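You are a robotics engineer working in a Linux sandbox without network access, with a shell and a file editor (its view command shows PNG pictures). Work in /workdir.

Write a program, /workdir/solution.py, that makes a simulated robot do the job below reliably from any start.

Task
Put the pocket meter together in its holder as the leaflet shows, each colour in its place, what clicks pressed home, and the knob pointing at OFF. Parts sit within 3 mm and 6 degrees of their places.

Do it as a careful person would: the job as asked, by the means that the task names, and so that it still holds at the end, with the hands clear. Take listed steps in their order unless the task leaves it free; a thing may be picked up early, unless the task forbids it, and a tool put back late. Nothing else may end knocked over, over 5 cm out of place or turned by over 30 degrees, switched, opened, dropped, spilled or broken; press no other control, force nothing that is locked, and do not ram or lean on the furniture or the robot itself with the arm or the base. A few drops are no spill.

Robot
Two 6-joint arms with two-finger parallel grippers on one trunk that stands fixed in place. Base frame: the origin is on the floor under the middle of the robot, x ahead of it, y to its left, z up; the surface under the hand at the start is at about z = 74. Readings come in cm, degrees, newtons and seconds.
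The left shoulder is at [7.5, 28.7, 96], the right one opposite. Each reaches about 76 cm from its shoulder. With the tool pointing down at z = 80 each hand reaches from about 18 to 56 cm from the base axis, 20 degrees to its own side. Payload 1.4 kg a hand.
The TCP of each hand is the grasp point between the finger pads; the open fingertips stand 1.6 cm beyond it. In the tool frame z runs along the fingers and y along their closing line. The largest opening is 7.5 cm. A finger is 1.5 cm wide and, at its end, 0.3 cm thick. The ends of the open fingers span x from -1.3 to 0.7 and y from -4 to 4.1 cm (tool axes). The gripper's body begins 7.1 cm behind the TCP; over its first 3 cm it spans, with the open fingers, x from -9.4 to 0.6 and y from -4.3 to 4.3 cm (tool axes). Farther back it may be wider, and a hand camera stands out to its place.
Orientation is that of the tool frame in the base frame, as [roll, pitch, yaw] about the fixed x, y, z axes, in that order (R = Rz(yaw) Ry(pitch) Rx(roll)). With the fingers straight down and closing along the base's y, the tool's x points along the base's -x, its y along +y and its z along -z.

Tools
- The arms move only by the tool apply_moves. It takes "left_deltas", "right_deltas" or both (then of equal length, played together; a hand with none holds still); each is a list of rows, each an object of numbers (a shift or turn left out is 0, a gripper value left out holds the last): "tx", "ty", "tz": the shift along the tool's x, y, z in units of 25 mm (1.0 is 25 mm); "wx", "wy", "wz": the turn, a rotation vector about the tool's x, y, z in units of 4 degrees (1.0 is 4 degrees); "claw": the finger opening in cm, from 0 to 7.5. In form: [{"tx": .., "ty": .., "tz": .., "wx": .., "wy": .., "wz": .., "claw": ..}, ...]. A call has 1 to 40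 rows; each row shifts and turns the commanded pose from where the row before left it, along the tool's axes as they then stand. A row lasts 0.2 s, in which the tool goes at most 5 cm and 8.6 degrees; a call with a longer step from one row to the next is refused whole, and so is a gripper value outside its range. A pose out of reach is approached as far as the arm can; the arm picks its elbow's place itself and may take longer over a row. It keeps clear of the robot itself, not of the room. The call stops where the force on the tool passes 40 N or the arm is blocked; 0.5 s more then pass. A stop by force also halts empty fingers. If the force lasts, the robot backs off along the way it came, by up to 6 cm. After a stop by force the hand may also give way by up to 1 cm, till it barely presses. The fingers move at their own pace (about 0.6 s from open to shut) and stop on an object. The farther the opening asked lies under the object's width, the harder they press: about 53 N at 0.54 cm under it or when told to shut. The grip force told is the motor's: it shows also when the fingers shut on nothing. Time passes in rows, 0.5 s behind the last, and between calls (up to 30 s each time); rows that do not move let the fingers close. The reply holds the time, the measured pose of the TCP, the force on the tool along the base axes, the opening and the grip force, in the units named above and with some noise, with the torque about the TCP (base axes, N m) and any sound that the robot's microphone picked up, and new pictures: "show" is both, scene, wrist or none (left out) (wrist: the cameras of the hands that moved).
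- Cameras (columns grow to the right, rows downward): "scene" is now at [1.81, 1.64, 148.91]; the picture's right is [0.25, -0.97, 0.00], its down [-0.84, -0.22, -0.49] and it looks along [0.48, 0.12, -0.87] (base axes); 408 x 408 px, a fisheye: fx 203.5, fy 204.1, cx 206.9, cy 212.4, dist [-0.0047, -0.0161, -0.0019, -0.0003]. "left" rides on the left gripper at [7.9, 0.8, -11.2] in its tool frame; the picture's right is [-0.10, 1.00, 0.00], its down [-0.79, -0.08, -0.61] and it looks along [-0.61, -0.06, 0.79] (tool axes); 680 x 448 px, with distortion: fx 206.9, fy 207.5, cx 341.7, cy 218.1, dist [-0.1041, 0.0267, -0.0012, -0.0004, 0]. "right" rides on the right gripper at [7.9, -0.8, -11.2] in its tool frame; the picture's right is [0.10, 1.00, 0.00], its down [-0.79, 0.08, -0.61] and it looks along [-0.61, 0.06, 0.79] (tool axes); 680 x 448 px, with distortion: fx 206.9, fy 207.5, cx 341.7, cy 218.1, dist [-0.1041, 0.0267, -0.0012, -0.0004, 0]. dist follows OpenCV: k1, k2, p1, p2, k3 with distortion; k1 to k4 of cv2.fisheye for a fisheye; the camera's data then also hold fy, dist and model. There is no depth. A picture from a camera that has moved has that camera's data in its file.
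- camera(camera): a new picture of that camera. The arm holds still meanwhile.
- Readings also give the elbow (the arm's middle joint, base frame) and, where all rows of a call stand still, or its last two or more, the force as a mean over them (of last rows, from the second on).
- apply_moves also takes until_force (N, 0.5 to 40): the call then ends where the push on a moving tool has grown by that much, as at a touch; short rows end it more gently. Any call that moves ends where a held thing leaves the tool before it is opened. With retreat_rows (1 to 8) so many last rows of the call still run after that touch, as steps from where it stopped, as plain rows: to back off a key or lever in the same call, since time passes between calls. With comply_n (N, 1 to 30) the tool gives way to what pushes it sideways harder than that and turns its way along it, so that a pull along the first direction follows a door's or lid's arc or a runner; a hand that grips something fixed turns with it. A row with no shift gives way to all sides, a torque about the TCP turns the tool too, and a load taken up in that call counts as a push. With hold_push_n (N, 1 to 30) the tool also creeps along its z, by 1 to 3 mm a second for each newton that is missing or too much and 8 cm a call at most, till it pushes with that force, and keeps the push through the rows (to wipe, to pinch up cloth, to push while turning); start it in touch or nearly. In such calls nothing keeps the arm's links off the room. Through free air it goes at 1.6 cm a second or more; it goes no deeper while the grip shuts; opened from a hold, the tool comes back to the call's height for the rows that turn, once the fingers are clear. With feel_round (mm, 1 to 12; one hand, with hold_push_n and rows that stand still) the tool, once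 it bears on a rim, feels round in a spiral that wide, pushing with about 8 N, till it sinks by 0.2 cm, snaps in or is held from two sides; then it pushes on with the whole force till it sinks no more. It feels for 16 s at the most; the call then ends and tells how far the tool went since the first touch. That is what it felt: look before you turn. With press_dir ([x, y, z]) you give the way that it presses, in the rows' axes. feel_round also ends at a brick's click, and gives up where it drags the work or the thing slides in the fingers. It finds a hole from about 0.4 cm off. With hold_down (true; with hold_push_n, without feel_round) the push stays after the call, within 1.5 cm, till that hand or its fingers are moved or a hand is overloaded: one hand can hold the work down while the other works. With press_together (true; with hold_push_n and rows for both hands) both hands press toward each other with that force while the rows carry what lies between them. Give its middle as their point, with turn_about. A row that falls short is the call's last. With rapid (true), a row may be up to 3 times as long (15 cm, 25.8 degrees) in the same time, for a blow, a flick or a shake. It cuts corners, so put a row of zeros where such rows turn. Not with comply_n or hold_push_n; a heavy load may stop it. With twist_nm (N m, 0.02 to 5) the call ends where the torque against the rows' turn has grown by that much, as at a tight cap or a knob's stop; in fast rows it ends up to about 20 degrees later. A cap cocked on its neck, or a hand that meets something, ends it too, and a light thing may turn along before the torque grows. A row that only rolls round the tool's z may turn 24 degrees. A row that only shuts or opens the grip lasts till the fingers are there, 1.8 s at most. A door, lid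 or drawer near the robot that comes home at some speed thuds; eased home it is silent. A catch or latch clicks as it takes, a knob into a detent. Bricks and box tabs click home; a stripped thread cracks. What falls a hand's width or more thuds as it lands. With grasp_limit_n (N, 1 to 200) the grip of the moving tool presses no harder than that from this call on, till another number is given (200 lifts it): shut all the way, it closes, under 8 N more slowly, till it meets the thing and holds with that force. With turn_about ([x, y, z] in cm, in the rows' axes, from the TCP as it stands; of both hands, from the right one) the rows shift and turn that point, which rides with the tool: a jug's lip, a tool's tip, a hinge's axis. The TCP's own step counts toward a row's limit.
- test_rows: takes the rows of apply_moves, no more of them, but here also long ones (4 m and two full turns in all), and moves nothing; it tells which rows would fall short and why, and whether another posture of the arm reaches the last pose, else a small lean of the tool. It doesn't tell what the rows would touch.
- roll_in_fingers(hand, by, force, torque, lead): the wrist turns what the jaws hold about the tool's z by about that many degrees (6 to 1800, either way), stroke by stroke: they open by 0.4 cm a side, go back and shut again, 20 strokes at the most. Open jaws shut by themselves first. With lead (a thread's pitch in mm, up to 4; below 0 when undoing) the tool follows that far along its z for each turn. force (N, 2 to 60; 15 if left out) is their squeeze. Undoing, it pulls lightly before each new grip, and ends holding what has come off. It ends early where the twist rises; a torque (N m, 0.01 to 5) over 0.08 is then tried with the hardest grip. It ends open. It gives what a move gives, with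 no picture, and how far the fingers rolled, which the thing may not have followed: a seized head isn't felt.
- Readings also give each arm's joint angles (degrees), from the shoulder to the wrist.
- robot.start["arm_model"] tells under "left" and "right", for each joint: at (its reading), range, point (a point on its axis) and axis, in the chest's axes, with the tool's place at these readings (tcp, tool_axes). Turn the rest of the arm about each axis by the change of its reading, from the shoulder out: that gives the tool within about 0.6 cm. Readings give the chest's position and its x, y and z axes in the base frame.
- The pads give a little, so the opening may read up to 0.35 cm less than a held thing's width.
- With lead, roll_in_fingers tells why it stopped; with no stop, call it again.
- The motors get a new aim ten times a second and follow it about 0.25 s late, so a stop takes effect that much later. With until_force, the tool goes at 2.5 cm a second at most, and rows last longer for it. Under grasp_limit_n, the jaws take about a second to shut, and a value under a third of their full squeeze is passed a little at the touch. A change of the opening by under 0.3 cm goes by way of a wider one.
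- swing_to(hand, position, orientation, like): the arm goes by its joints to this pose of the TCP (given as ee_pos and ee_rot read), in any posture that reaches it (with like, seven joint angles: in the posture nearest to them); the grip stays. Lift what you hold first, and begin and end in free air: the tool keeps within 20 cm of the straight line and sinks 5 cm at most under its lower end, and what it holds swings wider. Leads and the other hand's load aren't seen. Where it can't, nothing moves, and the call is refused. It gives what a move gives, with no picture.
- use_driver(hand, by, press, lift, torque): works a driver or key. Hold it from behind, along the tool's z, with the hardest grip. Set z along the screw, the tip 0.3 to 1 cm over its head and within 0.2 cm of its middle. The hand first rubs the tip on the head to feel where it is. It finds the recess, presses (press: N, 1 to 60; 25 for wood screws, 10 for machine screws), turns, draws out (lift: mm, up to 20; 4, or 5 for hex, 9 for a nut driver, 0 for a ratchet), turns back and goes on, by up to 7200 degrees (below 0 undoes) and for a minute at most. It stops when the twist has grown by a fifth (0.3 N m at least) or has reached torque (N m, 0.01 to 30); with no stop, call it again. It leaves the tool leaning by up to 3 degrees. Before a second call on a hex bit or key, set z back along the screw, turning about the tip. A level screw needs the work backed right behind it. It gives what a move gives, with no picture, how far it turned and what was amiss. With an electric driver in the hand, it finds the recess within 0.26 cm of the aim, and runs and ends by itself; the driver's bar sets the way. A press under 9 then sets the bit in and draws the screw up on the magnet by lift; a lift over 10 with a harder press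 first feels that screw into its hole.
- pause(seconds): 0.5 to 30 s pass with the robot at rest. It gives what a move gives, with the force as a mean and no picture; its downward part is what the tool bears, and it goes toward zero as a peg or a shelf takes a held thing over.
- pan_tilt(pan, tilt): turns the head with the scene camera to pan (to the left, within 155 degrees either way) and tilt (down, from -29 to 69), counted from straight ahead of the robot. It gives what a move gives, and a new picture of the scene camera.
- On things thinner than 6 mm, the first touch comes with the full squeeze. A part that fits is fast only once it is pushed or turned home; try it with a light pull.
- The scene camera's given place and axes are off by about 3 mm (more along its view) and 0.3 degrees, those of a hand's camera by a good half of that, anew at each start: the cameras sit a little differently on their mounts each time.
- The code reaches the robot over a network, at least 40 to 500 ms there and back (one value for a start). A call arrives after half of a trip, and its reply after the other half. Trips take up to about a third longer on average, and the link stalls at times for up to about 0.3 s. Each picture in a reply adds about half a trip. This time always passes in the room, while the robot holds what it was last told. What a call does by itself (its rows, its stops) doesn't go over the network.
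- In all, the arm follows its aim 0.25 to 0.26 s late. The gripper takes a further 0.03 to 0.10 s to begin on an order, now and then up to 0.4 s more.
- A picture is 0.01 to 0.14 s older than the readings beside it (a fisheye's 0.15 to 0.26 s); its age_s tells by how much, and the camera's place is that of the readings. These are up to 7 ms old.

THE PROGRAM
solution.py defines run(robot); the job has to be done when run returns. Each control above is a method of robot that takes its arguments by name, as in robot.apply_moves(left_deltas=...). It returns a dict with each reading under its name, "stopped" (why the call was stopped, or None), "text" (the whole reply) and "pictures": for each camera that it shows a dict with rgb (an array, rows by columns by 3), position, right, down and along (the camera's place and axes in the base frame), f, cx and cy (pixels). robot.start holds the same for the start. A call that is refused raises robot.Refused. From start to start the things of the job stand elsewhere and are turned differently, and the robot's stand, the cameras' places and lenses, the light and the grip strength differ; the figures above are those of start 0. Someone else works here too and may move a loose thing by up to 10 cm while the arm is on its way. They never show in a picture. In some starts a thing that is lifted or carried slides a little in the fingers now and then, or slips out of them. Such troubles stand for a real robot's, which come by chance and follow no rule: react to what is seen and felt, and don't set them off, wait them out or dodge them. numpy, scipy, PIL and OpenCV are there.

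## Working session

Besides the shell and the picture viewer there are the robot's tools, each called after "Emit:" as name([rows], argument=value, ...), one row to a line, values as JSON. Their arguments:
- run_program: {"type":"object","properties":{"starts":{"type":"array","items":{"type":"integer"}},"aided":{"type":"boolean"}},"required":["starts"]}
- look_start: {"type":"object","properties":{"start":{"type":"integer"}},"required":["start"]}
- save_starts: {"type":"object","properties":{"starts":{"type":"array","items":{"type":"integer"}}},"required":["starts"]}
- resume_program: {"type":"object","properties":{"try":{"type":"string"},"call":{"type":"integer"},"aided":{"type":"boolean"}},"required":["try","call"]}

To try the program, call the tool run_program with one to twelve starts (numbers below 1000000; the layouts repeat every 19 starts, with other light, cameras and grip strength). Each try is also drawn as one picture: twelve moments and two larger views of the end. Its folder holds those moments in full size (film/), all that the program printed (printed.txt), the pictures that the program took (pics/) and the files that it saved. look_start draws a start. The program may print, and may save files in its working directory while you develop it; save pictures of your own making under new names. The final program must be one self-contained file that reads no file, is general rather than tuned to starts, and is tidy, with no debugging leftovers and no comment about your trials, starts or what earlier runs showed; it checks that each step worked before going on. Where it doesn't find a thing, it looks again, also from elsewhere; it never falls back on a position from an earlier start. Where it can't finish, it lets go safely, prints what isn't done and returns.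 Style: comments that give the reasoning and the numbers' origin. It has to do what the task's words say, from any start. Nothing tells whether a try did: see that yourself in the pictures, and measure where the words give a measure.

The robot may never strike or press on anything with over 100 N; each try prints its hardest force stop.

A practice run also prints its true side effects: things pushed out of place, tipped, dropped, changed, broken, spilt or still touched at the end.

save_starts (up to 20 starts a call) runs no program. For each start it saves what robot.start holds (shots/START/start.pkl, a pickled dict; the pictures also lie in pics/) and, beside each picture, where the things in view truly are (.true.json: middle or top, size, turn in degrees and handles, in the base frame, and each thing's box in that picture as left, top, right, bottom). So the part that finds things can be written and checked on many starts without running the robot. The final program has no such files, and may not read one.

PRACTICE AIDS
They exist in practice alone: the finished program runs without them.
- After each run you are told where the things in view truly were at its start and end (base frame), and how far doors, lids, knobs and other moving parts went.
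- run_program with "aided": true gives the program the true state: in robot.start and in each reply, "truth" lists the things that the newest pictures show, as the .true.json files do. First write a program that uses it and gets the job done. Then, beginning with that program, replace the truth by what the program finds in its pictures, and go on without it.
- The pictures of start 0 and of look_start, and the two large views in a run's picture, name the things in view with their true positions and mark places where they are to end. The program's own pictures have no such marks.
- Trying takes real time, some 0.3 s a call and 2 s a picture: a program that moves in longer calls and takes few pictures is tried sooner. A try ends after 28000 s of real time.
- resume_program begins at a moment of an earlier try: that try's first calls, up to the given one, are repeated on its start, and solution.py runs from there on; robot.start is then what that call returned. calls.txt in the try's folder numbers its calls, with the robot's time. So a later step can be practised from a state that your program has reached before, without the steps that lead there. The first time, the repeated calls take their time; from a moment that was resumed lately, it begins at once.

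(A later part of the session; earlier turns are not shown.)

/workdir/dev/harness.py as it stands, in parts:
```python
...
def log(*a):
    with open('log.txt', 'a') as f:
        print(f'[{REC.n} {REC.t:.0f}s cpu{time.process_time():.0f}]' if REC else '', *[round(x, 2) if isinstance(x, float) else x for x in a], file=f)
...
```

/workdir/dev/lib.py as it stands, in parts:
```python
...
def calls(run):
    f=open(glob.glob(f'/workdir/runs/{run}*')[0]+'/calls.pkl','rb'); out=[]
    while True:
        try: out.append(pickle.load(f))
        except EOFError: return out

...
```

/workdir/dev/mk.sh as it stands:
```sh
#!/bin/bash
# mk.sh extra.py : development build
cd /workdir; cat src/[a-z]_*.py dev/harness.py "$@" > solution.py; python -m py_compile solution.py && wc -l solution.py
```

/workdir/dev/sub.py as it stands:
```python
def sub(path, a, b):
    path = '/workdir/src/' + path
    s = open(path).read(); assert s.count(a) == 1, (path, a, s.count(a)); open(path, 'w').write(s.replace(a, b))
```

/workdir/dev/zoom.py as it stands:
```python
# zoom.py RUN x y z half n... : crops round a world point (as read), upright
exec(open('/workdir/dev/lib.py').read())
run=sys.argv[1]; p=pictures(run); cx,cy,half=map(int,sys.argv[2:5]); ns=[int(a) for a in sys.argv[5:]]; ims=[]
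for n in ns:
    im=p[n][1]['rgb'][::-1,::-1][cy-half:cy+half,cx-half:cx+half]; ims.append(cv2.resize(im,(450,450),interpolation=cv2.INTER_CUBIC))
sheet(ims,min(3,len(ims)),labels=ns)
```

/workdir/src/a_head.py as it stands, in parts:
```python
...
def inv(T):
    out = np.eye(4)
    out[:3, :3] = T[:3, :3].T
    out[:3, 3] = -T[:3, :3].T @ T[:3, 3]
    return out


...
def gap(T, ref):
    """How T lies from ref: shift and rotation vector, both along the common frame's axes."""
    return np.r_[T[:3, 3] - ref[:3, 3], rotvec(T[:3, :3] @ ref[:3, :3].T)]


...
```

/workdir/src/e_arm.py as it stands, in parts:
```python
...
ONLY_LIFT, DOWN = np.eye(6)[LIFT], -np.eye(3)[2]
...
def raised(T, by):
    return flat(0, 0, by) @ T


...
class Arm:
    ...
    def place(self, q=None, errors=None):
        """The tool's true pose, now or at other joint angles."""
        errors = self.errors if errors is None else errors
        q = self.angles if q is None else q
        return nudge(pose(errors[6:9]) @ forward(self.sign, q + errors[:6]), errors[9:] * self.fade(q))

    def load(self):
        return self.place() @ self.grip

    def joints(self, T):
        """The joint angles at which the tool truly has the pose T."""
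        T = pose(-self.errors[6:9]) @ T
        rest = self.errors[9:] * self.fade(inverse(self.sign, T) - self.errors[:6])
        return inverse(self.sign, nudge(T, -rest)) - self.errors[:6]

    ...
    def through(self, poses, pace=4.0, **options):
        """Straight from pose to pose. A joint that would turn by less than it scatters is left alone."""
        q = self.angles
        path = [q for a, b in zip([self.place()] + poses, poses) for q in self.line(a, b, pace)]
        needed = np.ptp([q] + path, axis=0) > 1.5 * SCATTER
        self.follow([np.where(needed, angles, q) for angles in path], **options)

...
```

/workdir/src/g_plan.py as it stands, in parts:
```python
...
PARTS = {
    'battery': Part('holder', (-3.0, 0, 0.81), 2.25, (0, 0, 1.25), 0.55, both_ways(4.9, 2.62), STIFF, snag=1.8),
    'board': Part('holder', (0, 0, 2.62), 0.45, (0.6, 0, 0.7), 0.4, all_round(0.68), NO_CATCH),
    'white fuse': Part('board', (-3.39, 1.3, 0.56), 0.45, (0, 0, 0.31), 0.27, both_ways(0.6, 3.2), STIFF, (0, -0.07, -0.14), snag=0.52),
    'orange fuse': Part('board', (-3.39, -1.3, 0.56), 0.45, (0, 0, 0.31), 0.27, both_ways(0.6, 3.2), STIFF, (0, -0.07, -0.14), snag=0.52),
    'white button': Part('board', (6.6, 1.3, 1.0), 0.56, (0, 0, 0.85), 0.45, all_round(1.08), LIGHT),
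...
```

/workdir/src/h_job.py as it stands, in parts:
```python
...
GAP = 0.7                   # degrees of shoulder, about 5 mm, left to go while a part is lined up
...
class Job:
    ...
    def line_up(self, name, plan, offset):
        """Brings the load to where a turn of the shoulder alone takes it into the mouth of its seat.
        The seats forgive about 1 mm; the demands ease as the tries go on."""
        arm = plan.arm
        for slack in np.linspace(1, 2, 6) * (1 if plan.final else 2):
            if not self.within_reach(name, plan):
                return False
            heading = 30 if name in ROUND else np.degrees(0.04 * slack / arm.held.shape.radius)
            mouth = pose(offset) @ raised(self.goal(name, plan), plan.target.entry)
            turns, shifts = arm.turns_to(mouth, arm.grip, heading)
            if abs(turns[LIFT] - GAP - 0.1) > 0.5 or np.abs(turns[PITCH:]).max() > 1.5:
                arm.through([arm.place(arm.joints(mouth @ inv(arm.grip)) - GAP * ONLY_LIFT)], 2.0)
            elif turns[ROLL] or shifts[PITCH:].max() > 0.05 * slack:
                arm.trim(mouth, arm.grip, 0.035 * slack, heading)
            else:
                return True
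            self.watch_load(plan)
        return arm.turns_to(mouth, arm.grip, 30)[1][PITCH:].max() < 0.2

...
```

```bash
cd /workdir && export OMP_NUM_THREADS=1 OPENBLAS_NUM_THREADS=1 && python dev/zoom.py 046_start357 340 205 55 214 216 222 240 290 355 && python - <<'E'
exec(open('/workdir/dev/lib.py').read())
for n,name,kw,r in calls('046_start357'):
    if n in (212,213,215,217,219,221,223,229,239,251,289,297,299,300,327,352,354,356) and 'left_ee_pos' in r: print(n,r['left_ee_pos'],r['left_contact_force'],r['left_wrist_torque'],r['left_joint angles'],r['stopped'],r['left_elbow'])
E
```

```text
Traceback (most recent call last):
  File "/workdir/dev/zoom.py", line 5, in <module>
    im=p[n][1]['rgb'][::-1,::-1][cy-half:cy+half,cx-half:cx+half]; ims.append(cv2.resize(im,(450,450),interpolation=cv2.INTER_CUBIC))
       ~^^^
KeyError: 355
```

View /tmp/a.png

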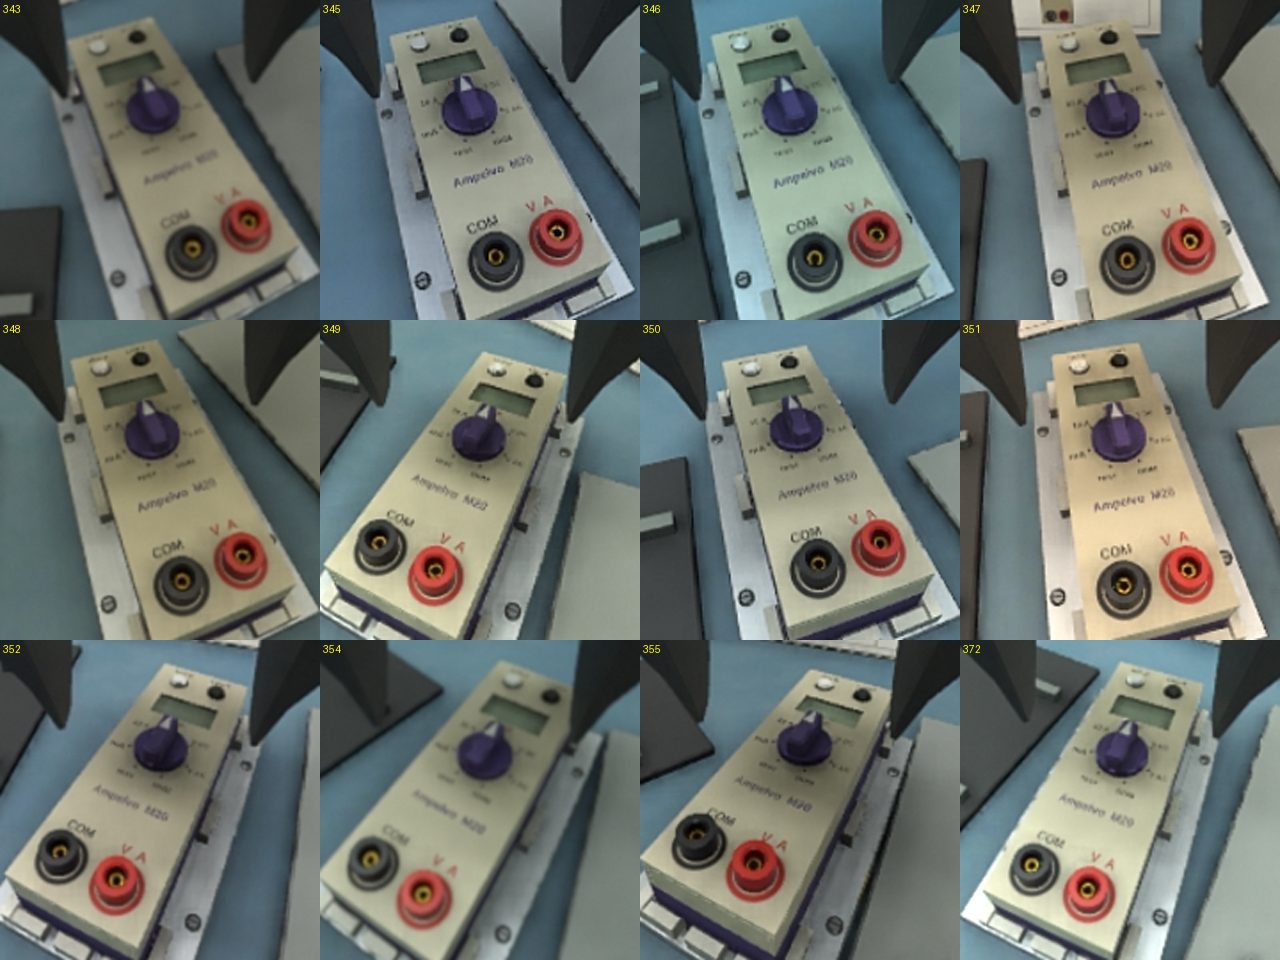

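```bash
cd /workdir && export OMP_NUM_THREADS=1 OPENBLAS_NUM_THREADS=1 && rm /tmp/a.png; python dev/zoom.py 046_start357 340 245 55 214 216 240 && python - <<'E'
exec(open('/workdir/dev/lib.py').read())
for n,name,kw,r in calls('046_start357'):
    if n in (212,213,215,217,219,221,223,229,239,251,289,297,299,300,327,352,354,356) and 'left_ee_pos' in r: print(n,r['left_ee_pos'],r['left_contact_force'],r['left_wrist_torque'],r['stopped'])
E
UPTO=262 python dev/replay.py 046_start357; python - <<'E'
exec(open('/workdir/dev/lib.py').read())
L=pickle.load(open('/tmp/looks_046_start357.pkl','rb'))
for n,l in L.items():
    if n>=214 and n<244: print(n,gap(inv(l['things']['board'][0]@PARTS['display'].seat)@l['T']@inv(l['mount'])@l['grip'],np.eye(4)))
E
```

```text
212 [40.19, -9.95, 79.01] [-1.1, 1.6, -0.7] [0.06, -0.03, 0.02] None
213 [52.37, 13.09, 83.51] [-3.2, 1.4, -1.0] [0.0, -0.05, 0.0] None
215 [53.38, 12.81, 80.98] [2.9, -2.4, 4.4] [0.09, 0.0, 0.01] None
217 [53.37, 12.72, 80.97] [3.6, -1.9, 5.1] [0.11, -0.04, 0.01] None
219 [53.41, 12.74, 80.95] [-2.7, 0.3, 4.8] [0.08, -0.1, 0.01] None
221 [53.4, 12.72, 80.95] [-0.4, 0.3, 5.1] [0.08, -0.09, -0.01] None
223 [53.42, 12.76, 80.93] [-1.7, 0.0, 5.2] [0.09, -0.09, 0.01] None
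229 [53.39, 12.69, 80.93] [-4.0, 1.7, 5.1] [0.12, -0.09, 0.01] None
239 [53.46, 12.71, 80.87] [-2.2, -0.3, 8.7] [0.09, -0.17, 0.01] None
251 [53.4, 12.57, 80.92] [3.7, -1.5, 8.4] [0.09, -0.11, 0.02] None
289 [53.51, 12.9, 80.86] [-1.2, -0.8, 9.9] [0.12, -0.19, 0.01] None
297 [53.56, 12.92, 80.97] [-0.7, -0.8, 5.3] [0.07, -0.13, 0.04] None
299 [29.57, 9.48, 82.63] [-2.1, 1.7, -0.7] [-0.05, 0.03, 0.01] None
327 [30.98, 8.33, 75.97] [-1.2, 1.8, 15.6] [-0.02, 0.2, 0.03] None
352 [53.2, 12.67, 80.16] [-0.7, 0.2, 0.2] [0.02, -0.04, 0.0] None
354 [52.66, 12.91, 79.92] [0.9, -0.9, -0.2] [-0.02, 0.0, -0.03] None
AssertionError((262, 'camera', 'camera'))
046_start357 89
214 [  -0.112    0.017    4.623    0.388   -0.283 -179.869]
216 [   0.919   -0.355    2.17     3.199   -1.211 -179.793]
218 [   0.93    -0.352    2.164    3.973   -1.332 -179.87 ]
220 [  0.94   -0.353   2.167  -3.952   1.258 179.901]
222 [  0.942  -0.352   2.168  -4.158   1.229 179.913]
224 [  0.945  -0.356   2.167  -4.258   1.254 179.872]
226 [  0.943  -0.359   2.174  -4.212   1.162 179.859]
228 [  0.945  -0.359   2.19   -4.384   1.172 179.845]
230 [  0.945  -0.36    2.173  -4.352   1.194 179.85 ]
232 [  0.944  -0.359   2.183  -4.244   1.134 179.83 ]
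234 [  0.947  -0.36    2.186  -3.308   0.787 179.829]
236 [  0.954  -0.363   2.186  -3.976   1.002 179.767]
238 [  0.96   -0.364   2.179  -3.933   1.031 179.809]
240 [  0.973  -0.369   2.175  -4.218   1.119 179.812]
242 [  0.978  -0.371   2.192  -4.309   1.129 179.772]
```

View /tmp/a.png

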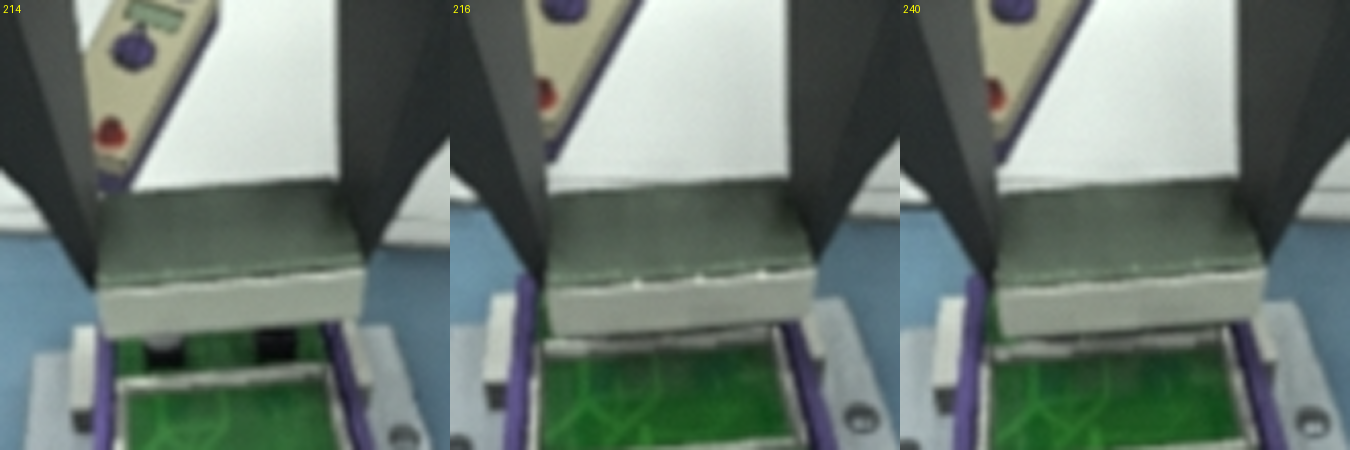

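```bash
cd /workdir && export OMP_NUM_THREADS=1 OPENBLAS_NUM_THREADS=1 && python - <<'E'
exec(open('dev/sub.py').read())
sub('h_job.py',"""                arm.through([arm.place(arm.joints(mouth @ inv(arm.grip)) - GAP * ONLY_LIFT)], 2.0)
""","""                ready = arm.place(arm.joints(mouth @ inv(arm.grip)) - GAP * ONLY_LIFT)
                arm.through([ready], 2.0)
                short = gap(arm.place(), ready)[2]
                log('  ready', gap(arm.place(), ready)[:3], 'LANDED' * int(short > 0.9))  #DBG
                if short > 0.9:     # more than friction makes: the load has strayed and landed on a neighbour
                    arm.through([raised(arm.place(), 0.6), raised(ready, short + 0.4)], 1.0)
""")
E
bash dev/mk.sh dev/main.py
```

```text
2075 solution.py
```

Emit:
run_program(starts=[357,368,369,370,371,373,374,375,376,377,378,379])

```text
start 357: the program ran to its end; ended at 607 s after 367 calls; force stops 0; side effects: none; picture: runs/047_start357/film.png
truly, at the start (base frame, cm): meter board middle [38.6, 24.6, 77.1], turned -107.0 degrees; display block middle [39.9, -10.4, 75.5], turned -154.0 degrees; switch rotor middle [49.0, -5.6, 75.5], turned -95.0 degrees; block battery middle [48.0, 4.6, 75.6], turned 41.0 degrees; white fuse middle [32.7, -2.4, 75.9], turned -81.0 degrees; orange fuse middle [32.0, 1.5, 75.9], turned -81.0 degrees; white button middle [35.2, -4.6, 75.5], turned 64.0 degrees; black button middle [50.5, -1.0, 75.5], turned 140.0 degrees; meter front shell middle [41.1, 32.9, 75.7], turned -107.0 degrees; range knob middle [40.2, -4.7, 75.9], turned 145.0 degrees; black socket collar middle [36.3, 0.0, 75.3], turned 20.0 degrees; red socket collar middle [44.8, -1.9, 75.3], turned -52.0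 degrees; remote control middle [34.5, -55.5, 74.8], turned -88.0 degrees; parts board middle [39.9, 28.9, 74.9], turned -107.0 degrees; folded grey t-shirt middle [46.9, -33.7, 76.9], turned -89.0 degrees; folded grey t-shirt middle [47.6, -33.4, 74.9], turned -91.0 degrees
truly, at the end (base frame, cm): meter board middle [48.4, 12.9, 77.9], turned -90.0 degrees; display block middle [52.6, 12.9, 77.5], turned -90.0 degrees; white button middle [55.0, 14.3, 78.3], turned 93.0 degrees; black button middle [55.0, 11.7, 78.3], turned 159.0 degrees; meter front shell middle [48.5, 13.0, 77.7], turned -90.0 degrees; range knob middle [49.1, 13.0, 79.0], turned -90.0 degrees; black socket collar middle [41.9, 14.3, 79.1], turned 37.0 degrees; red socket collar middle [41.9, 11.7, 79.1], turned -30.0 degrees; remote control middle [34.5, -55.5, 74.8], turned -88.0 degrees; parts board middle [39.9, 28.9, 74.9], turned -107.0 degrees; folded grey t-shirt middle [46.9, -33.7, 76.9], turned -89.0 degrees; folded grey t-shirt middle [47.6, -33.4, 74.9], turned -91.0 degrees; mended tuner middle [50.4, -55.0, 74.9], turned -2.0 degrees
Pressed and seen in place, but with no click heard: white fuse.
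The meter is together, with the knob at OFF.

start 368: the program ran to its end; ended at 510 s after 306 calls; force stops 0; side effects: none; picture: runs/047_start368/film.png
truly, at the start (base frame, cm): meter board middle [47.5, 15.8, 77.1], turned -80.0 degrees; display block middle [50.7, -14.9, 75.5], turned -21.0 degrees; switch rotor middle [38.3, -12.3, 75.5], turned 29.0 degrees; block battery middle [49.5, -7.2, 75.6], turned -87.0 degrees; white fuse middle [33.3, -10.8, 75.9], turned -87.0 degrees; orange fuse middle [33.1, -6.8, 75.9], turned -87.0 degrees; white button middle [39.7, -20.2, 75.5], turned 15.0 degrees; black button middle [32.3, -18.9, 75.5], turned -72.0 degrees; meter front shell middle [45.9, 24.4, 75.7], turned -80.0 degrees; range knob middle [43.8, -17.8, 76.0], turned -87.0 degrees; black socket collar middle [37.8, -6.9, 75.3], turned 3.0 degrees; red socket collar middle [44.7, -13.9, 75.3], turned -120.0 degrees; meter back shell middle [48.5, 3.0, 75.8], turned -90.0 degrees; parts board middle [46.7, 20.2, 74.9], turned -80.0 degrees; parts board middle [41.6, -12.4, 75.0], turned -87.0 degrees; folded grey t-shirt middle [46.9, -43.7, 76.9], turned -89.0 degrees
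truly, at the end (base frame, cm): meter board middle [48.4, 3.0, 77.9], turned -90.0 degrees; display block middle [52.6, 3.0, 77.5], turned -90.0 degrees; white button middle [55.0, 4.3, 78.3], turned 31.0 degrees; black button middle [55.0, 1.7, 78.3], turned -42.0 degrees; meter front shell middle [48.5, 3.0, 77.7], turned -90.0 degrees; range knob middle [49.1, 3.0, 79.0], turned -90.0 degrees; black socket collar middle [41.9, 4.4, 79.1], turned 20.0 degrees; red socket collar middle [41.9, 1.8, 79.1], turned -100.0 degrees; folded grey t-shirt middle [46.9, -43.7, 76.9], turned -89.0 degrees; remote control middle [34.5, -65.5, 74.8], turned -88.0 degrees; folded grey t-shirt middle [47.6, -43.4, 74.9], turned -91.0 degrees; mended tuner middle [50.4, -65.0, 74.9], turned -2.0 degrees; parts board middle [46.7, 20.2, 74.9], turned -80.0 degrees
The meter is together, with the knob at OFF.

start 369: the program ran to its end; ended at 481 s after 303 calls; force stops 0; side effects: none; picture: runs/047_start369/film.png
truly, at the start (base frame, cm): meter board middle [47.8, 17.7, 77.1], turned -91.0 degrees; display block middle [50.7, -10.3, 75.5], turned -107.0 degrees; switch rotor middle [44.1, -3.8, 75.5], turned -86.0 degrees; block battery middle [50.3, -3.6, 75.6], turned -86.0 degrees; white fuse middle [34.1, -7.4, 75.9], turned -86.0 degrees; orange fuse middle [33.8, -3.4, 75.9], turned -86.0 degrees; white button middle [40.7, -9.0, 75.5], turned 39.0 degrees; black button middle [35.5, -9.9, 75.5], turned -175.0 degrees; meter front shell middle [47.9, 26.4, 75.7], turned -91.0 degrees; range knob middle [34.4, -14.9, 75.9], turned 79.0 degrees; black socket collar middle [39.2, -14.1, 75.3], turned -86.0 degrees; red socket collar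 middle [40.1, -5.1, 75.3], turned -113.0 degrees; parts board middle [42.4, -8.9, 75.0], turned -86.0 degrees; parts board middle [47.9, 22.2, 74.9], turned -91.0 degrees; meter back shell middle [53.5, 8.0, 75.8], turned -90.0 degrees; folded grey t-shirt middle [51.9, -38.7, 76.9], turned -89.0 degrees
truly, at the end (base frame, cm): meter board middle [53.4, 8.0, 77.9], turned -90.0 degrees; display block middle [57.6, 7.9, 77.5], turned -90.0 degrees; white button middle [60.0, 9.2, 78.3], turned 68.0 degrees; black button middle [60.0, 6.6, 78.3], turned -163.0 degrees; meter front shell middle [53.5, 8.0, 77.7], turned -90.0 degrees; range knob middle [54.1, 8.0, 79.0], turned -90.0 degrees; black socket collar middle [46.9, 9.3, 79.1], turned -70.0 degrees; red socket collar middle [46.9, 6.7, 79.1], turned -100.0 degrees; remote control middle [39.5, -60.5, 74.8], turned -88.0 degrees; folded grey t-shirt middle [51.9, -38.7, 76.9], turned -89.0 degrees; folded grey t-shirt middle [52.6, -38.4, 74.9], turned -91.0 degrees; mended tuner middle [55.3, -60.0, 74.9], turned -2.0 degrees; parts board middle [47.9, 22.2, 74.9], turned -91.0 degrees
The meter is together, with the knob at OFF.

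start 370: the program ran to its end; ended at 504 s after 292 calls; force stops 0; side effects: none; picture: runs/047_start370/film.png
truly, at the start (base frame, cm): meter board middle [53.5, 29.5, 77.1], turned -90.0 degrees; display block middle [50.2, -4.9, 75.5], turned -49.0 degrees; switch rotor middle [38.7, -4.5, 75.5], turned 158.0 degrees; block battery middle [52.2, 5.4, 75.6], turned -96.0 degrees; white fuse middle [35.6, 4.2, 75.9], turned -96.0 degrees; orange fuse middle [36.0, 8.2, 75.9], turned -96.0 degrees; white button middle [34.7, -0.7, 75.5], turned -91.0 degrees; black button middle [38.6, 10.5, 75.5], turned -37.0 degrees; meter front shell middle [53.5, 38.2, 75.7], turned -90.0 degrees; range knob middle [41.6, 0.2, 75.9], turned 3.0 degrees; black socket collar middle [46.1, 0.6, 75.3], turned 120.0 degrees; red socket collar middle [51.6, 0.4, 75.3], turned 125.0 degrees; remote control middle [39.5, -50.5, 74.8], turned -88.0 degrees; meter back shell middle [53.5, 18.0, 75.8], turned -90.0 degrees; parts board middle [53.5, 34.0, 74.9], turned -90.0 degrees; folded grey t-shirt middle [51.9, -28.7, 76.9], turned -89.0 degrees
truly, at the end (base frame, cm): meter board middle [53.4, 18.0, 77.9], turned -90.0 degrees; display block middle [57.6, 18.0, 77.5], turned -90.0 degrees; white button middle [60.0, 19.3, 78.3], turned -61.0 degrees; black button middle [60.0, 16.7, 78.3], turned -20.0 degrees; meter front shell middle [53.5, 18.0, 77.7], turned -90.0 degrees; range knob middle [54.1, 18.0, 79.0], turned -89.0 degrees; black socket collar middle [46.9, 19.3, 79.1], turned 134.0 degrees; red socket collar middle [46.9, 16.7, 79.1], turned 139.0 degrees; remote control middle [39.5, -50.5, 74.8], turned -88.0 degrees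; mended tuner middle [55.3, -50.0, 74.9], turned -2.0 degrees; folded grey t-shirt middle [51.9, -28.7, 76.9], turned -89.0 degrees; parts board middle [53.5, 34.0, 74.9], turned -90.0 degrees; folded grey t-shirt middle [52.6, -28.4, 74.9], turned -91.0 degrees
The meter is together, with the knob at OFF.

start 371: the program ran to its end; ended at 747 s after 339 calls; force stops 0; side effects: none; picture: runs/047_start371/film.png
truly, at the start (base frame, cm): meter board middle [50.6, 16.5, 77.1], turned -75.0 degrees; display block middle [60.1, -15.8, 75.5], turned 10.0 degrees; switch rotor middle [52.6, -11.2, 75.5], turned -88.0 degrees; block battery middle [59.8, -9.7, 75.6], turned -43.0 degrees; white fuse middle [42.3, -12.7, 75.9], turned -88.0 degrees; orange fuse middle [42.1, -8.7, 75.9], turned -88.0 degrees; white button middle [49.5, -22.4, 75.5], turned -12.0 degrees; black button middle [43.4, -20.6, 75.5], turned 33.0 degrees; meter front shell middle [48.4, 24.9, 75.7], turned -75.0 degrees; range knob middle [52.3, -16.1, 75.9], turned -11.0 degrees; black socket collar middle [47.0, -6.9, 75.3], turned -67.0 degrees; red socket collar middle [61.0, -20.3, 75.3], turned 139.0 degrees; meter back shell middle [48.5, 3.0, 75.8], turned -90.0 degrees; parts board middle [49.4, 20.9, 74.9], turned -75.0 degrees; parts board middle [50.5, -14.4, 75.0], turned -88.0 degrees; folded grey t-shirt middle [46.9, -43.7, 76.9], turned -89.0 degrees
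truly, at the end (base frame, cm): meter board middle [48.5, 3.0, 77.9], turned -90.0 degrees; display block middle [52.7, 3.0, 77.5], turned 90.0 degrees; switch rotor middle [49.1, 3.0, 77.5], turned -72.0 degrees; white button middle [55.1, 4.3, 78.3], turned 3.0 degrees; black button middle [55.1, 1.7, 78.3], turned 50.0 degrees; meter front shell middle [48.5, 3.0, 77.7], turned -90.0 degrees; range knob middle [53.7, -19.8, 76.2], turned -176.0 degrees; black socket collar middle [47.0, -6.9, 75.3], turned -67.0 degrees; red socket collar middle [61.0, -20.3, 75.3], turned 139.0 degrees; folded grey t-shirt middle [46.9, -43.7, 76.9], turned -89.0 degrees; remote control middle [34.5, -65.5, 74.8], turned -88.0 degrees; folded grey t-shirt middle [47.6, -43.4, 74.9], turned -91.0 degrees; mended tuner middle [50.3, -65.0, 74.9], turned -2.0 degrees; parts board middle [49.4, 20.9, 74.9], turned -75.0 degrees
Stopped at knob: no arm can take it from where it lies.
Pressed and seen in place, but with no click heard: white fuse.
Not in place: knob, black collar, red collar.

start 373: the program ran to its end; ended at 632 s after 333 calls; force stops 0; side effects: none; picture: runs/047_start373/film.png
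truly, at the start (base frame, cm): meter board middle [36.8, 20.3, 77.1], turned -102.0 degrees; display block middle [47.9, -8.0, 75.5], turned 99.0 degrees; switch rotor middle [39.6, -2.4, 75.5], turned -83.0 degrees; block battery middle [45.8, -0.8, 75.6], turned 89.0 degrees; white fuse middle [29.8, -6.6, 75.9], turned -83.0 degrees; orange fuse middle [29.3, -2.7, 75.9], turned -83.0 degrees; white button middle [33.0, -16.2, 75.5], turned -150.0 degrees; black button middle [34.7, -8.5, 75.5], turned -177.0 degrees; meter front shell middle [38.6, 28.8, 75.7], turned -102.0 degrees; range knob middle [38.9, -7.7, 75.9], turned 35.0 degrees; black socket collar middle [38.7, -13.2, 75.3], turned -37.0 degrees; red socket collar middle [42.9, -12.0, 75.3], turned 61.0 degrees; meter back shell middle [38.5, 8.0, 75.8], turned -90.0 degrees; parts board middle [38.2, -7.6, 75.0], turned -83.0 degrees; parts board middle [37.7, 24.7, 74.9], turned -102.0 degrees; folded grey t-shirt middle [36.9, -38.7, 76.9], turned -89.0 degrees
truly, at the end (base frame, cm): meter board middle [38.4, 8.0, 77.9], turned -90.0 degrees; display block middle [42.6, 8.0, 77.5], turned 90.0 degrees; white button middle [45.0, 9.3, 78.3], turned -135.0 degrees; black button middle [45.0, 6.7, 78.3], turned -162.0 degrees; meter front shell middle [38.5, 8.0, 77.7], turned -90.0 degrees; range knob middle [39.1, 8.0, 79.0], turned -91.0 degrees; black socket collar middle [31.9, 9.3, 79.1], turned 9.0 degrees; folded grey t-shirt middle [36.9, -38.7, 76.9], turned -89.0 degrees; remote control middle [24.5, -60.5, 74.8], turned -88.0 degrees; folded grey t-shirt middle [37.6, -38.4, 74.9], turned -91.0 degrees; mended tuner middle [40.4, -60.0, 74.9], turned -2.0 degrees; parts board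 middle [37.7, 24.7, 74.9], turned -102.0 degrees; battery pack middle [50.7, -63.0, 74.8], turned -94.0 degrees
The meter is together, with the knob at OFF.

start 374: the program ran to its end; ended at 752 s after 412 calls; force stops 0; side effects: none; picture: runs/047_start374/film.png
truly, at the start (base frame, cm): meter board middle [42.8, 22.5, 77.1], turned -118.0 degrees; display block middle [58.8, -8.8, 75.5], turned -138.0 degrees; switch rotor middle [45.9, 1.1, 75.5], turned -32.0 degrees; block battery middle [57.5, -2.6, 75.6], turned -100.0 degrees; white fuse middle [41.0, -4.7, 75.9], turned -89.0 degrees; orange fuse middle [40.9, -0.7, 75.9], turned -89.0 degrees; white button middle [40.9, -10.3, 75.5], turned 140.0 degrees; black button middle [45.3, -5.1, 75.5], turned 59.0 degrees; meter front shell middle [47.0, 30.1, 75.7], turned -118.0 degrees; range knob middle [52.6, -2.2, 75.9], turned 1.0 degrees; black socket collar middle [53.0, -6.1, 75.3], turned 138.0 degrees; red socket collar middle [44.8, -9.6, 75.3], turned 95.0 degrees; parts board middle [49.2, -6.5, 75.0], turned -89.0 degrees; parts board middle [45.0, 26.4, 74.9], turned -118.0 degrees; meter back shell middle [48.5, 8.0, 75.8], turned -90.0 degrees; folded grey t-shirt middle [46.9, -38.7, 76.9], turned -89.0 degrees
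truly, at the end (base frame, cm): meter board middle [48.5, 8.1, 77.9], turned -90.0 degrees; display block middle [52.7, 8.1, 77.5], turned -90.0 degrees; white button middle [55.1, 9.4, 78.3], turned 169.0 degrees; black button middle [55.1, 6.8, 78.3], turned 73.0 degrees; meter front shell middle [48.5, 8.0, 77.7], turned -90.0 degrees; range knob middle [49.1, 8.0, 79.0], turned -90.0 degrees; black socket collar middle [41.9, 9.3, 79.1], turned 152.0 degrees; red socket collar middle [41.9, 6.7, 79.1], turned 131.0 degrees; remote control middle [34.5, -60.5, 74.8], turned -88.0 degrees; folded grey t-shirt middle [46.9, -38.7, 76.9], turned -89.0 degrees; folded grey t-shirt middle [47.6, -38.4, 74.9], turned -91.0 degrees; mended tuner middle [50.3, -60.0, 74.9], turned -2.0 degrees; parts board middle [45.0, 26.4, 74.9], turned -118.0 degrees
The meter is together, with the knob at OFF.

start 375: the program ran to its end; ended at 646 s after 352 calls; force stops 0; side effects: none; picture: runs/047_start375/film.png
truly, at the start (base frame, cm): meter board middle [38.0, 20.9, 77.1], turned -75.0 degrees; display block middle [36.1, -8.8, 75.5], turned -2.0 degrees; switch rotor middle [35.9, -0.6, 75.5], turned -91.0 degrees; block battery middle [43.2, -6.2, 75.6], turned -152.0 degrees; white fuse middle [25.7, -6.6, 75.9], turned -87.0 degrees; orange fuse middle [25.6, -2.6, 75.9], turned -87.0 degrees; white button middle [25.5, -15.2, 75.5], turned -87.0 degrees; black button middle [43.7, -16.1, 75.5], turned 151.0 degrees; meter front shell middle [35.8, 29.3, 75.7], turned -75.0 degrees; range knob middle [36.3, -13.6, 76.0], turned -87.0 degrees; black socket collar middle [30.6, -2.4, 75.3], turned -52.0 degrees; red socket collar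 middle [30.8, -16.8, 75.3], turned 130.0 degrees; parts board middle [34.0, -8.2, 75.0], turned -87.0 degrees; meter back shell middle [43.5, 8.0, 75.8], turned -90.0 degrees; parts board middle [36.9, 25.3, 74.9], turned -75.0 degrees; folded grey t-shirt middle [41.9, -38.7, 76.9], turned -89.0 degrees
truly, at the end (base frame, cm): meter board middle [43.4, 8.0, 77.9], turned -90.0 degrees; display block middle [47.6, 8.0, 77.5], turned 90.0 degrees; white button middle [50.0, 9.3, 78.3], turned -42.0 degrees; meter front shell middle [43.5, 8.0, 77.7], turned -90.0 degrees; range knob middle [44.1, 8.0, 79.0], turned -90.0 degrees; black socket collar middle [36.9, 9.3, 79.1], turned -38.0 degrees; red socket collar middle [36.9, 6.7, 79.1], turned 164.0 degrees; remote control middle [29.5, -60.5, 74.8], turned -88.0 degrees; folded grey t-shirt middle [41.9, -38.7, 76.9], turned -89.0 degrees; folded grey t-shirt middle [42.6, -38.4, 74.9], turned -91.0 degrees; mended tuner middle [45.4, -60.0, 74.9], turned -2.0 degrees; parts board middle [36.9, 25.3, 74.9], turned -75.0 degrees; battery pack middle [55.7, -63.0, 74.8], turned -94.0 degrees
Pressed and seen in place, but with no click heard: battery.
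The meter is together, with the knob at OFF.

start 376: the program ran to its end; ended at 510 s after 317 calls; force stops 0; side effects: none; picture: runs/047_start376/film.png
truly, at the start (base frame, cm): meter board middle [38.6, 24.6, 77.1], turned -107.0 degrees; display block middle [39.9, -10.4, 75.5], turned -154.0 degrees; switch rotor middle [49.0, -5.6, 75.5], turned -95.0 degrees; block battery middle [48.0, 4.6, 75.6], turned 41.0 degrees; white fuse middle [32.7, -2.4, 75.9], turned -81.0 degrees; orange fuse middle [32.0, 1.5, 75.9], turned -81.0 degrees; white button middle [35.2, -4.6, 75.5], turned 64.0 degrees; black button middle [50.5, -1.0, 75.5], turned 140.0 degrees; meter front shell middle [41.1, 32.9, 75.7], turned -107.0 degrees; range knob middle [40.2, -4.7, 75.9], turned 145.0 degrees; black socket collar middle [36.3, 0.0, 75.3], turned 20.0 degrees; red socket collar middle [44.8, -1.9, 75.3], turned -52.0 degrees; remote control middle [34.5, -55.5, 74.8], turned -88.0 degrees; folded grey t-shirt middle [46.9, -33.7, 76.9], turned -89.0 degrees; folded grey t-shirt middle [47.6, -33.4, 74.9], turned -91.0 degrees; parts board middle [39.9, 28.9, 74.9], turned -107.0 degrees
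truly, at the end (base frame, cm): meter board middle [48.5, 13.0, 77.9], turned -90.0 degrees; display block middle [52.7, 13.0, 77.5], turned -90.0 degrees; white button middle [55.1, 14.3, 78.3], turned 94.0 degrees; black button middle [55.1, 11.7, 78.3], turned 155.0 degrees; meter front shell middle [48.5, 13.0, 77.7], turned -90.0 degrees; range knob middle [49.1, 13.0, 79.0], turned -90.0 degrees; black socket collar middle [41.9, 14.4, 79.1], turned 37.0 degrees; red socket collar middle [41.9, 11.8, 79.1], turned -33.0 degrees; remote control middle [34.5, -55.5, 74.8], turned -88.0 degrees; folded grey t-shirt middle [46.9, -33.7, 76.9], turned -89.0 degrees; parts board middle [39.9, 28.9, 74.9], turned -107.0 degrees; folded grey t-shirt middle [47.6, -33.4, 74.9], turned -91.0 degrees; mended tuner middle [50.3, -55.0, 74.9], turned -2.0 degrees; battery pack middle [60.7, -58.0, 74.8], turned -94.0 degrees
The meter is together, with the knob at OFF.

start 377: the program ran to its end; ended at 793 s after 398 calls; force stops 0; side effects: none; picture: runs/047_start377/film.png
truly, at the start (base frame, cm): meter board middle [28.9, 18.8, 77.1], turned -106.0 degrees; display block middle [45.6, -9.5, 75.5], turned 177.0 degrees; switch rotor middle [33.0, -5.1, 75.5], turned 178.0 degrees; block battery middle [43.9, -3.9, 75.6], turned 133.0 degrees; white fuse middle [28.0, -6.7, 75.9], turned -85.0 degrees; orange fuse middle [27.6, -2.7, 75.9], turned -85.0 degrees; white button middle [28.1, -15.3, 75.5], turned -85.0 degrees; black button middle [31.0, -16.0, 75.5], turned 101.0 degrees; meter front shell middle [31.3, 27.1, 75.7], turned -106.0 degrees; range knob middle [37.8, -1.5, 75.9], turned 67.0 degrees; black socket collar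 middle [32.2, -10.8, 75.3], turned 18.0 degrees; red socket collar middle [38.7, -6.6, 75.3], turned 155.0 degrees; meter back shell middle [38.5, 8.0, 75.8], turned -90.0 degrees; parts board middle [36.3, -7.9, 75.0], turned -85.0 degrees; parts board middle [30.1, 23.1, 74.9], turned -106.0 degrees; folded grey t-shirt middle [36.9, -38.7, 76.9], turned -89.0 degrees
truly, at the end (base frame, cm): meter board middle [38.5, 8.0, 77.9], turned -90.0 degrees; display block middle [42.6, 8.0, 77.5], turned 90.0 degrees; white button middle [45.1, 9.3, 78.3], turned -55.0 degrees; black button middle [45.1, 6.7, 78.3], turned 131.0 degrees; meter front shell middle [38.5, 8.0, 77.7], turned -90.0 degrees; range knob middle [39.1, 8.0, 79.0], turned -90.0 degrees; black socket collar middle [31.9, 9.3, 79.1], turned 49.0 degrees; red socket collar middle [31.9, 6.7, 79.1], turned 156.0 degrees; folded grey t-shirt middle [36.9, -38.7, 76.9], turned -89.0 degrees; remote control middle [24.5, -60.5, 74.8], turned -88.0 degrees; folded grey t-shirt middle [37.6, -38.4, 74.9], turned -91.0 degrees; mended tuner middle [40.3, -60.0, 74.9], turned -2.0 degrees; parts board middle [30.1, 23.1, 74.9], turned -106.0 degrees; battery pack middle [50.7, -63.0, 74.8], turned -94.0 degrees
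Pressed and seen in place, but with no click heard: front shell, knob.
The meter is together, with the knob at OFF.

start 378: the program ran to its end; ended at 590 s after 322 calls; force stops 0; side effects: none; picture: runs/047_start378/film.png
truly, at the start (base frame, cm): meter board middle [48.6, 13.5, 77.1], turned -88.0 degrees; display block middle [58.0, -14.1, 75.5], turned 40.0 degrees; switch rotor middle [47.0, -6.0, 75.5], turned -172.0 degrees; block battery middle [57.7, -5.4, 75.6], turned -94.0 degrees; white fuse middle [41.2, -9.5, 75.9], turned -94.0 degrees; orange fuse middle [41.5, -5.5, 75.9], turned -94.0 degrees; white button middle [37.6, -19.1, 75.5], turned -93.0 degrees; black button middle [45.8, -12.2, 75.5], turned 115.0 degrees; meter front shell middle [48.3, 22.1, 75.7], turned -88.0 degrees; range knob middle [51.4, -11.9, 75.9], turned 100.0 degrees; red socket collar middle [46.1, -15.8, 75.3], turned -18.0 degrees; parts board middle [48.4, 17.9, 74.9], turned -88.0 degrees; meter back shell middle [48.5, 3.0, 75.8], turned -90.0 degrees; parts board middle [49.2, -12.0, 75.0], turned -94.0 degrees; folded grey t-shirt middle [46.9, -43.7, 76.9], turned -89.0 degrees; folded grey t-shirt middle [47.6, -43.4, 74.9], turned -91.0 degrees
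truly, at the end (base frame, cm): meter board middle [48.4, 3.0, 77.9], turned -90.0 degrees; display block middle [52.6, 2.9, 77.5], turned 90.0 degrees; switch rotor middle [49.0, 2.9, 77.5], turned -157.0 degrees; white button middle [55.0, 4.3, 78.3], turned -65.0 degrees; black button middle [55.0, 1.7, 78.3], turned 116.0 degrees; meter front shell middle [48.5, 3.0, 77.7], turned -90.0 degrees; range knob middle [49.1, 3.0, 79.0], turned -90.0 degrees; black socket collar middle [41.9, 4.3, 79.1], turned -10.0 degrees; red socket collar middle [41.9, 1.7, 79.1], turned 11.0 degrees; folded grey t-shirt middle [46.9, -43.7, 76.9], turned -89.0 degrees; remote control middle [34.5, -65.5, 74.8], turned -88.0 degrees; folded grey t-shirt middle [47.6, -43.4, 74.9], turned -91.0 degrees; mended tuner middle [50.3, -65.0, 74.9], turned -2.0 degrees; green plug middle [60.7, 59.4, 74.6], turned 90.0 degrees
The meter is together, with the knob at OFF.

start 379: the program ran to its end; ended at 616 s after 323 calls; force stops 0; side effects: none; picture: runs/047_start379/film.png
truly, at the start (base frame, cm): meter board middle [40.3, 20.5, 77.1], turned -108.0 degrees; display block middle [44.2, -11.6, 75.5], turned 172.0 degrees; switch rotor middle [38.9, -5.8, 75.5], turned 27.0 degrees; block battery middle [46.0, -5.1, 75.6], turned -100.0 degrees; white fuse middle [29.4, -4.9, 75.9], turned -100.0 degrees; orange fuse middle [30.1, -0.9, 75.9], turned -100.0 degrees; white button middle [28.5, -13.6, 75.5], turned -46.0 degrees; black button middle [34.6, -9.6, 75.5], turned 69.0 degrees; meter front shell middle [42.9, 28.8, 75.7], turned -108.0 degrees; range knob middle [38.0, -14.1, 76.0], turned -100.0 degrees; black socket collar middle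 [44.8, -15.0, 75.3], turned 78.0 degrees; red socket collar middle [34.6, -3.8, 75.3], turned 113.0 degrees; parts board middle [37.1, -8.3, 75.0], turned -100.0 degrees; meter back shell middle [43.5, 8.0, 75.8], turned -90.0 degrees; parts board middle [41.6, 24.8, 74.9], turned -108.0 degrees; folded grey t-shirt middle [41.9, -38.7, 76.9], turned -89.0 degrees
truly, at the end (base frame, cm): meter board middle [43.5, 8.0, 77.9], turned -90.0 degrees; display block middle [47.6, 8.0, 77.5], turned -90.0 degrees; white button middle [50.1, 9.3, 78.3], turned 39.0 degrees; black button middle [50.1, 6.7, 78.3], turned 99.0 degrees; meter front shell middle [43.5, 8.0, 77.7], turned -90.0 degrees; range knob middle [44.1, 8.0, 79.0], turned -90.0 degrees; black socket collar middle [36.9, 9.3, 79.1], turned 108.0 degrees; red socket collar middle [36.9, 6.7, 79.1], turned 127.0 degrees; remote control middle [29.5, -60.5, 74.8], turned -88.0 degrees; folded grey t-shirt middle [41.9, -38.7, 76.9], turned -89.0 degrees; folded grey t-shirt middle [42.6, -38.4, 74.9], turned -91.0 degrees; mended tuner middle [45.3, -60.0, 74.9], turned -2.0 degrees; parts board middle [41.6, 24.8, 74.9], turned -108.0 degrees; battery pack middle [55.7, -63.0, 74.8], turned -94.0 degrees
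Pressed and seen in place, but with no click heard: orange fuse.
The meter is together, with the knob at OFF.
```

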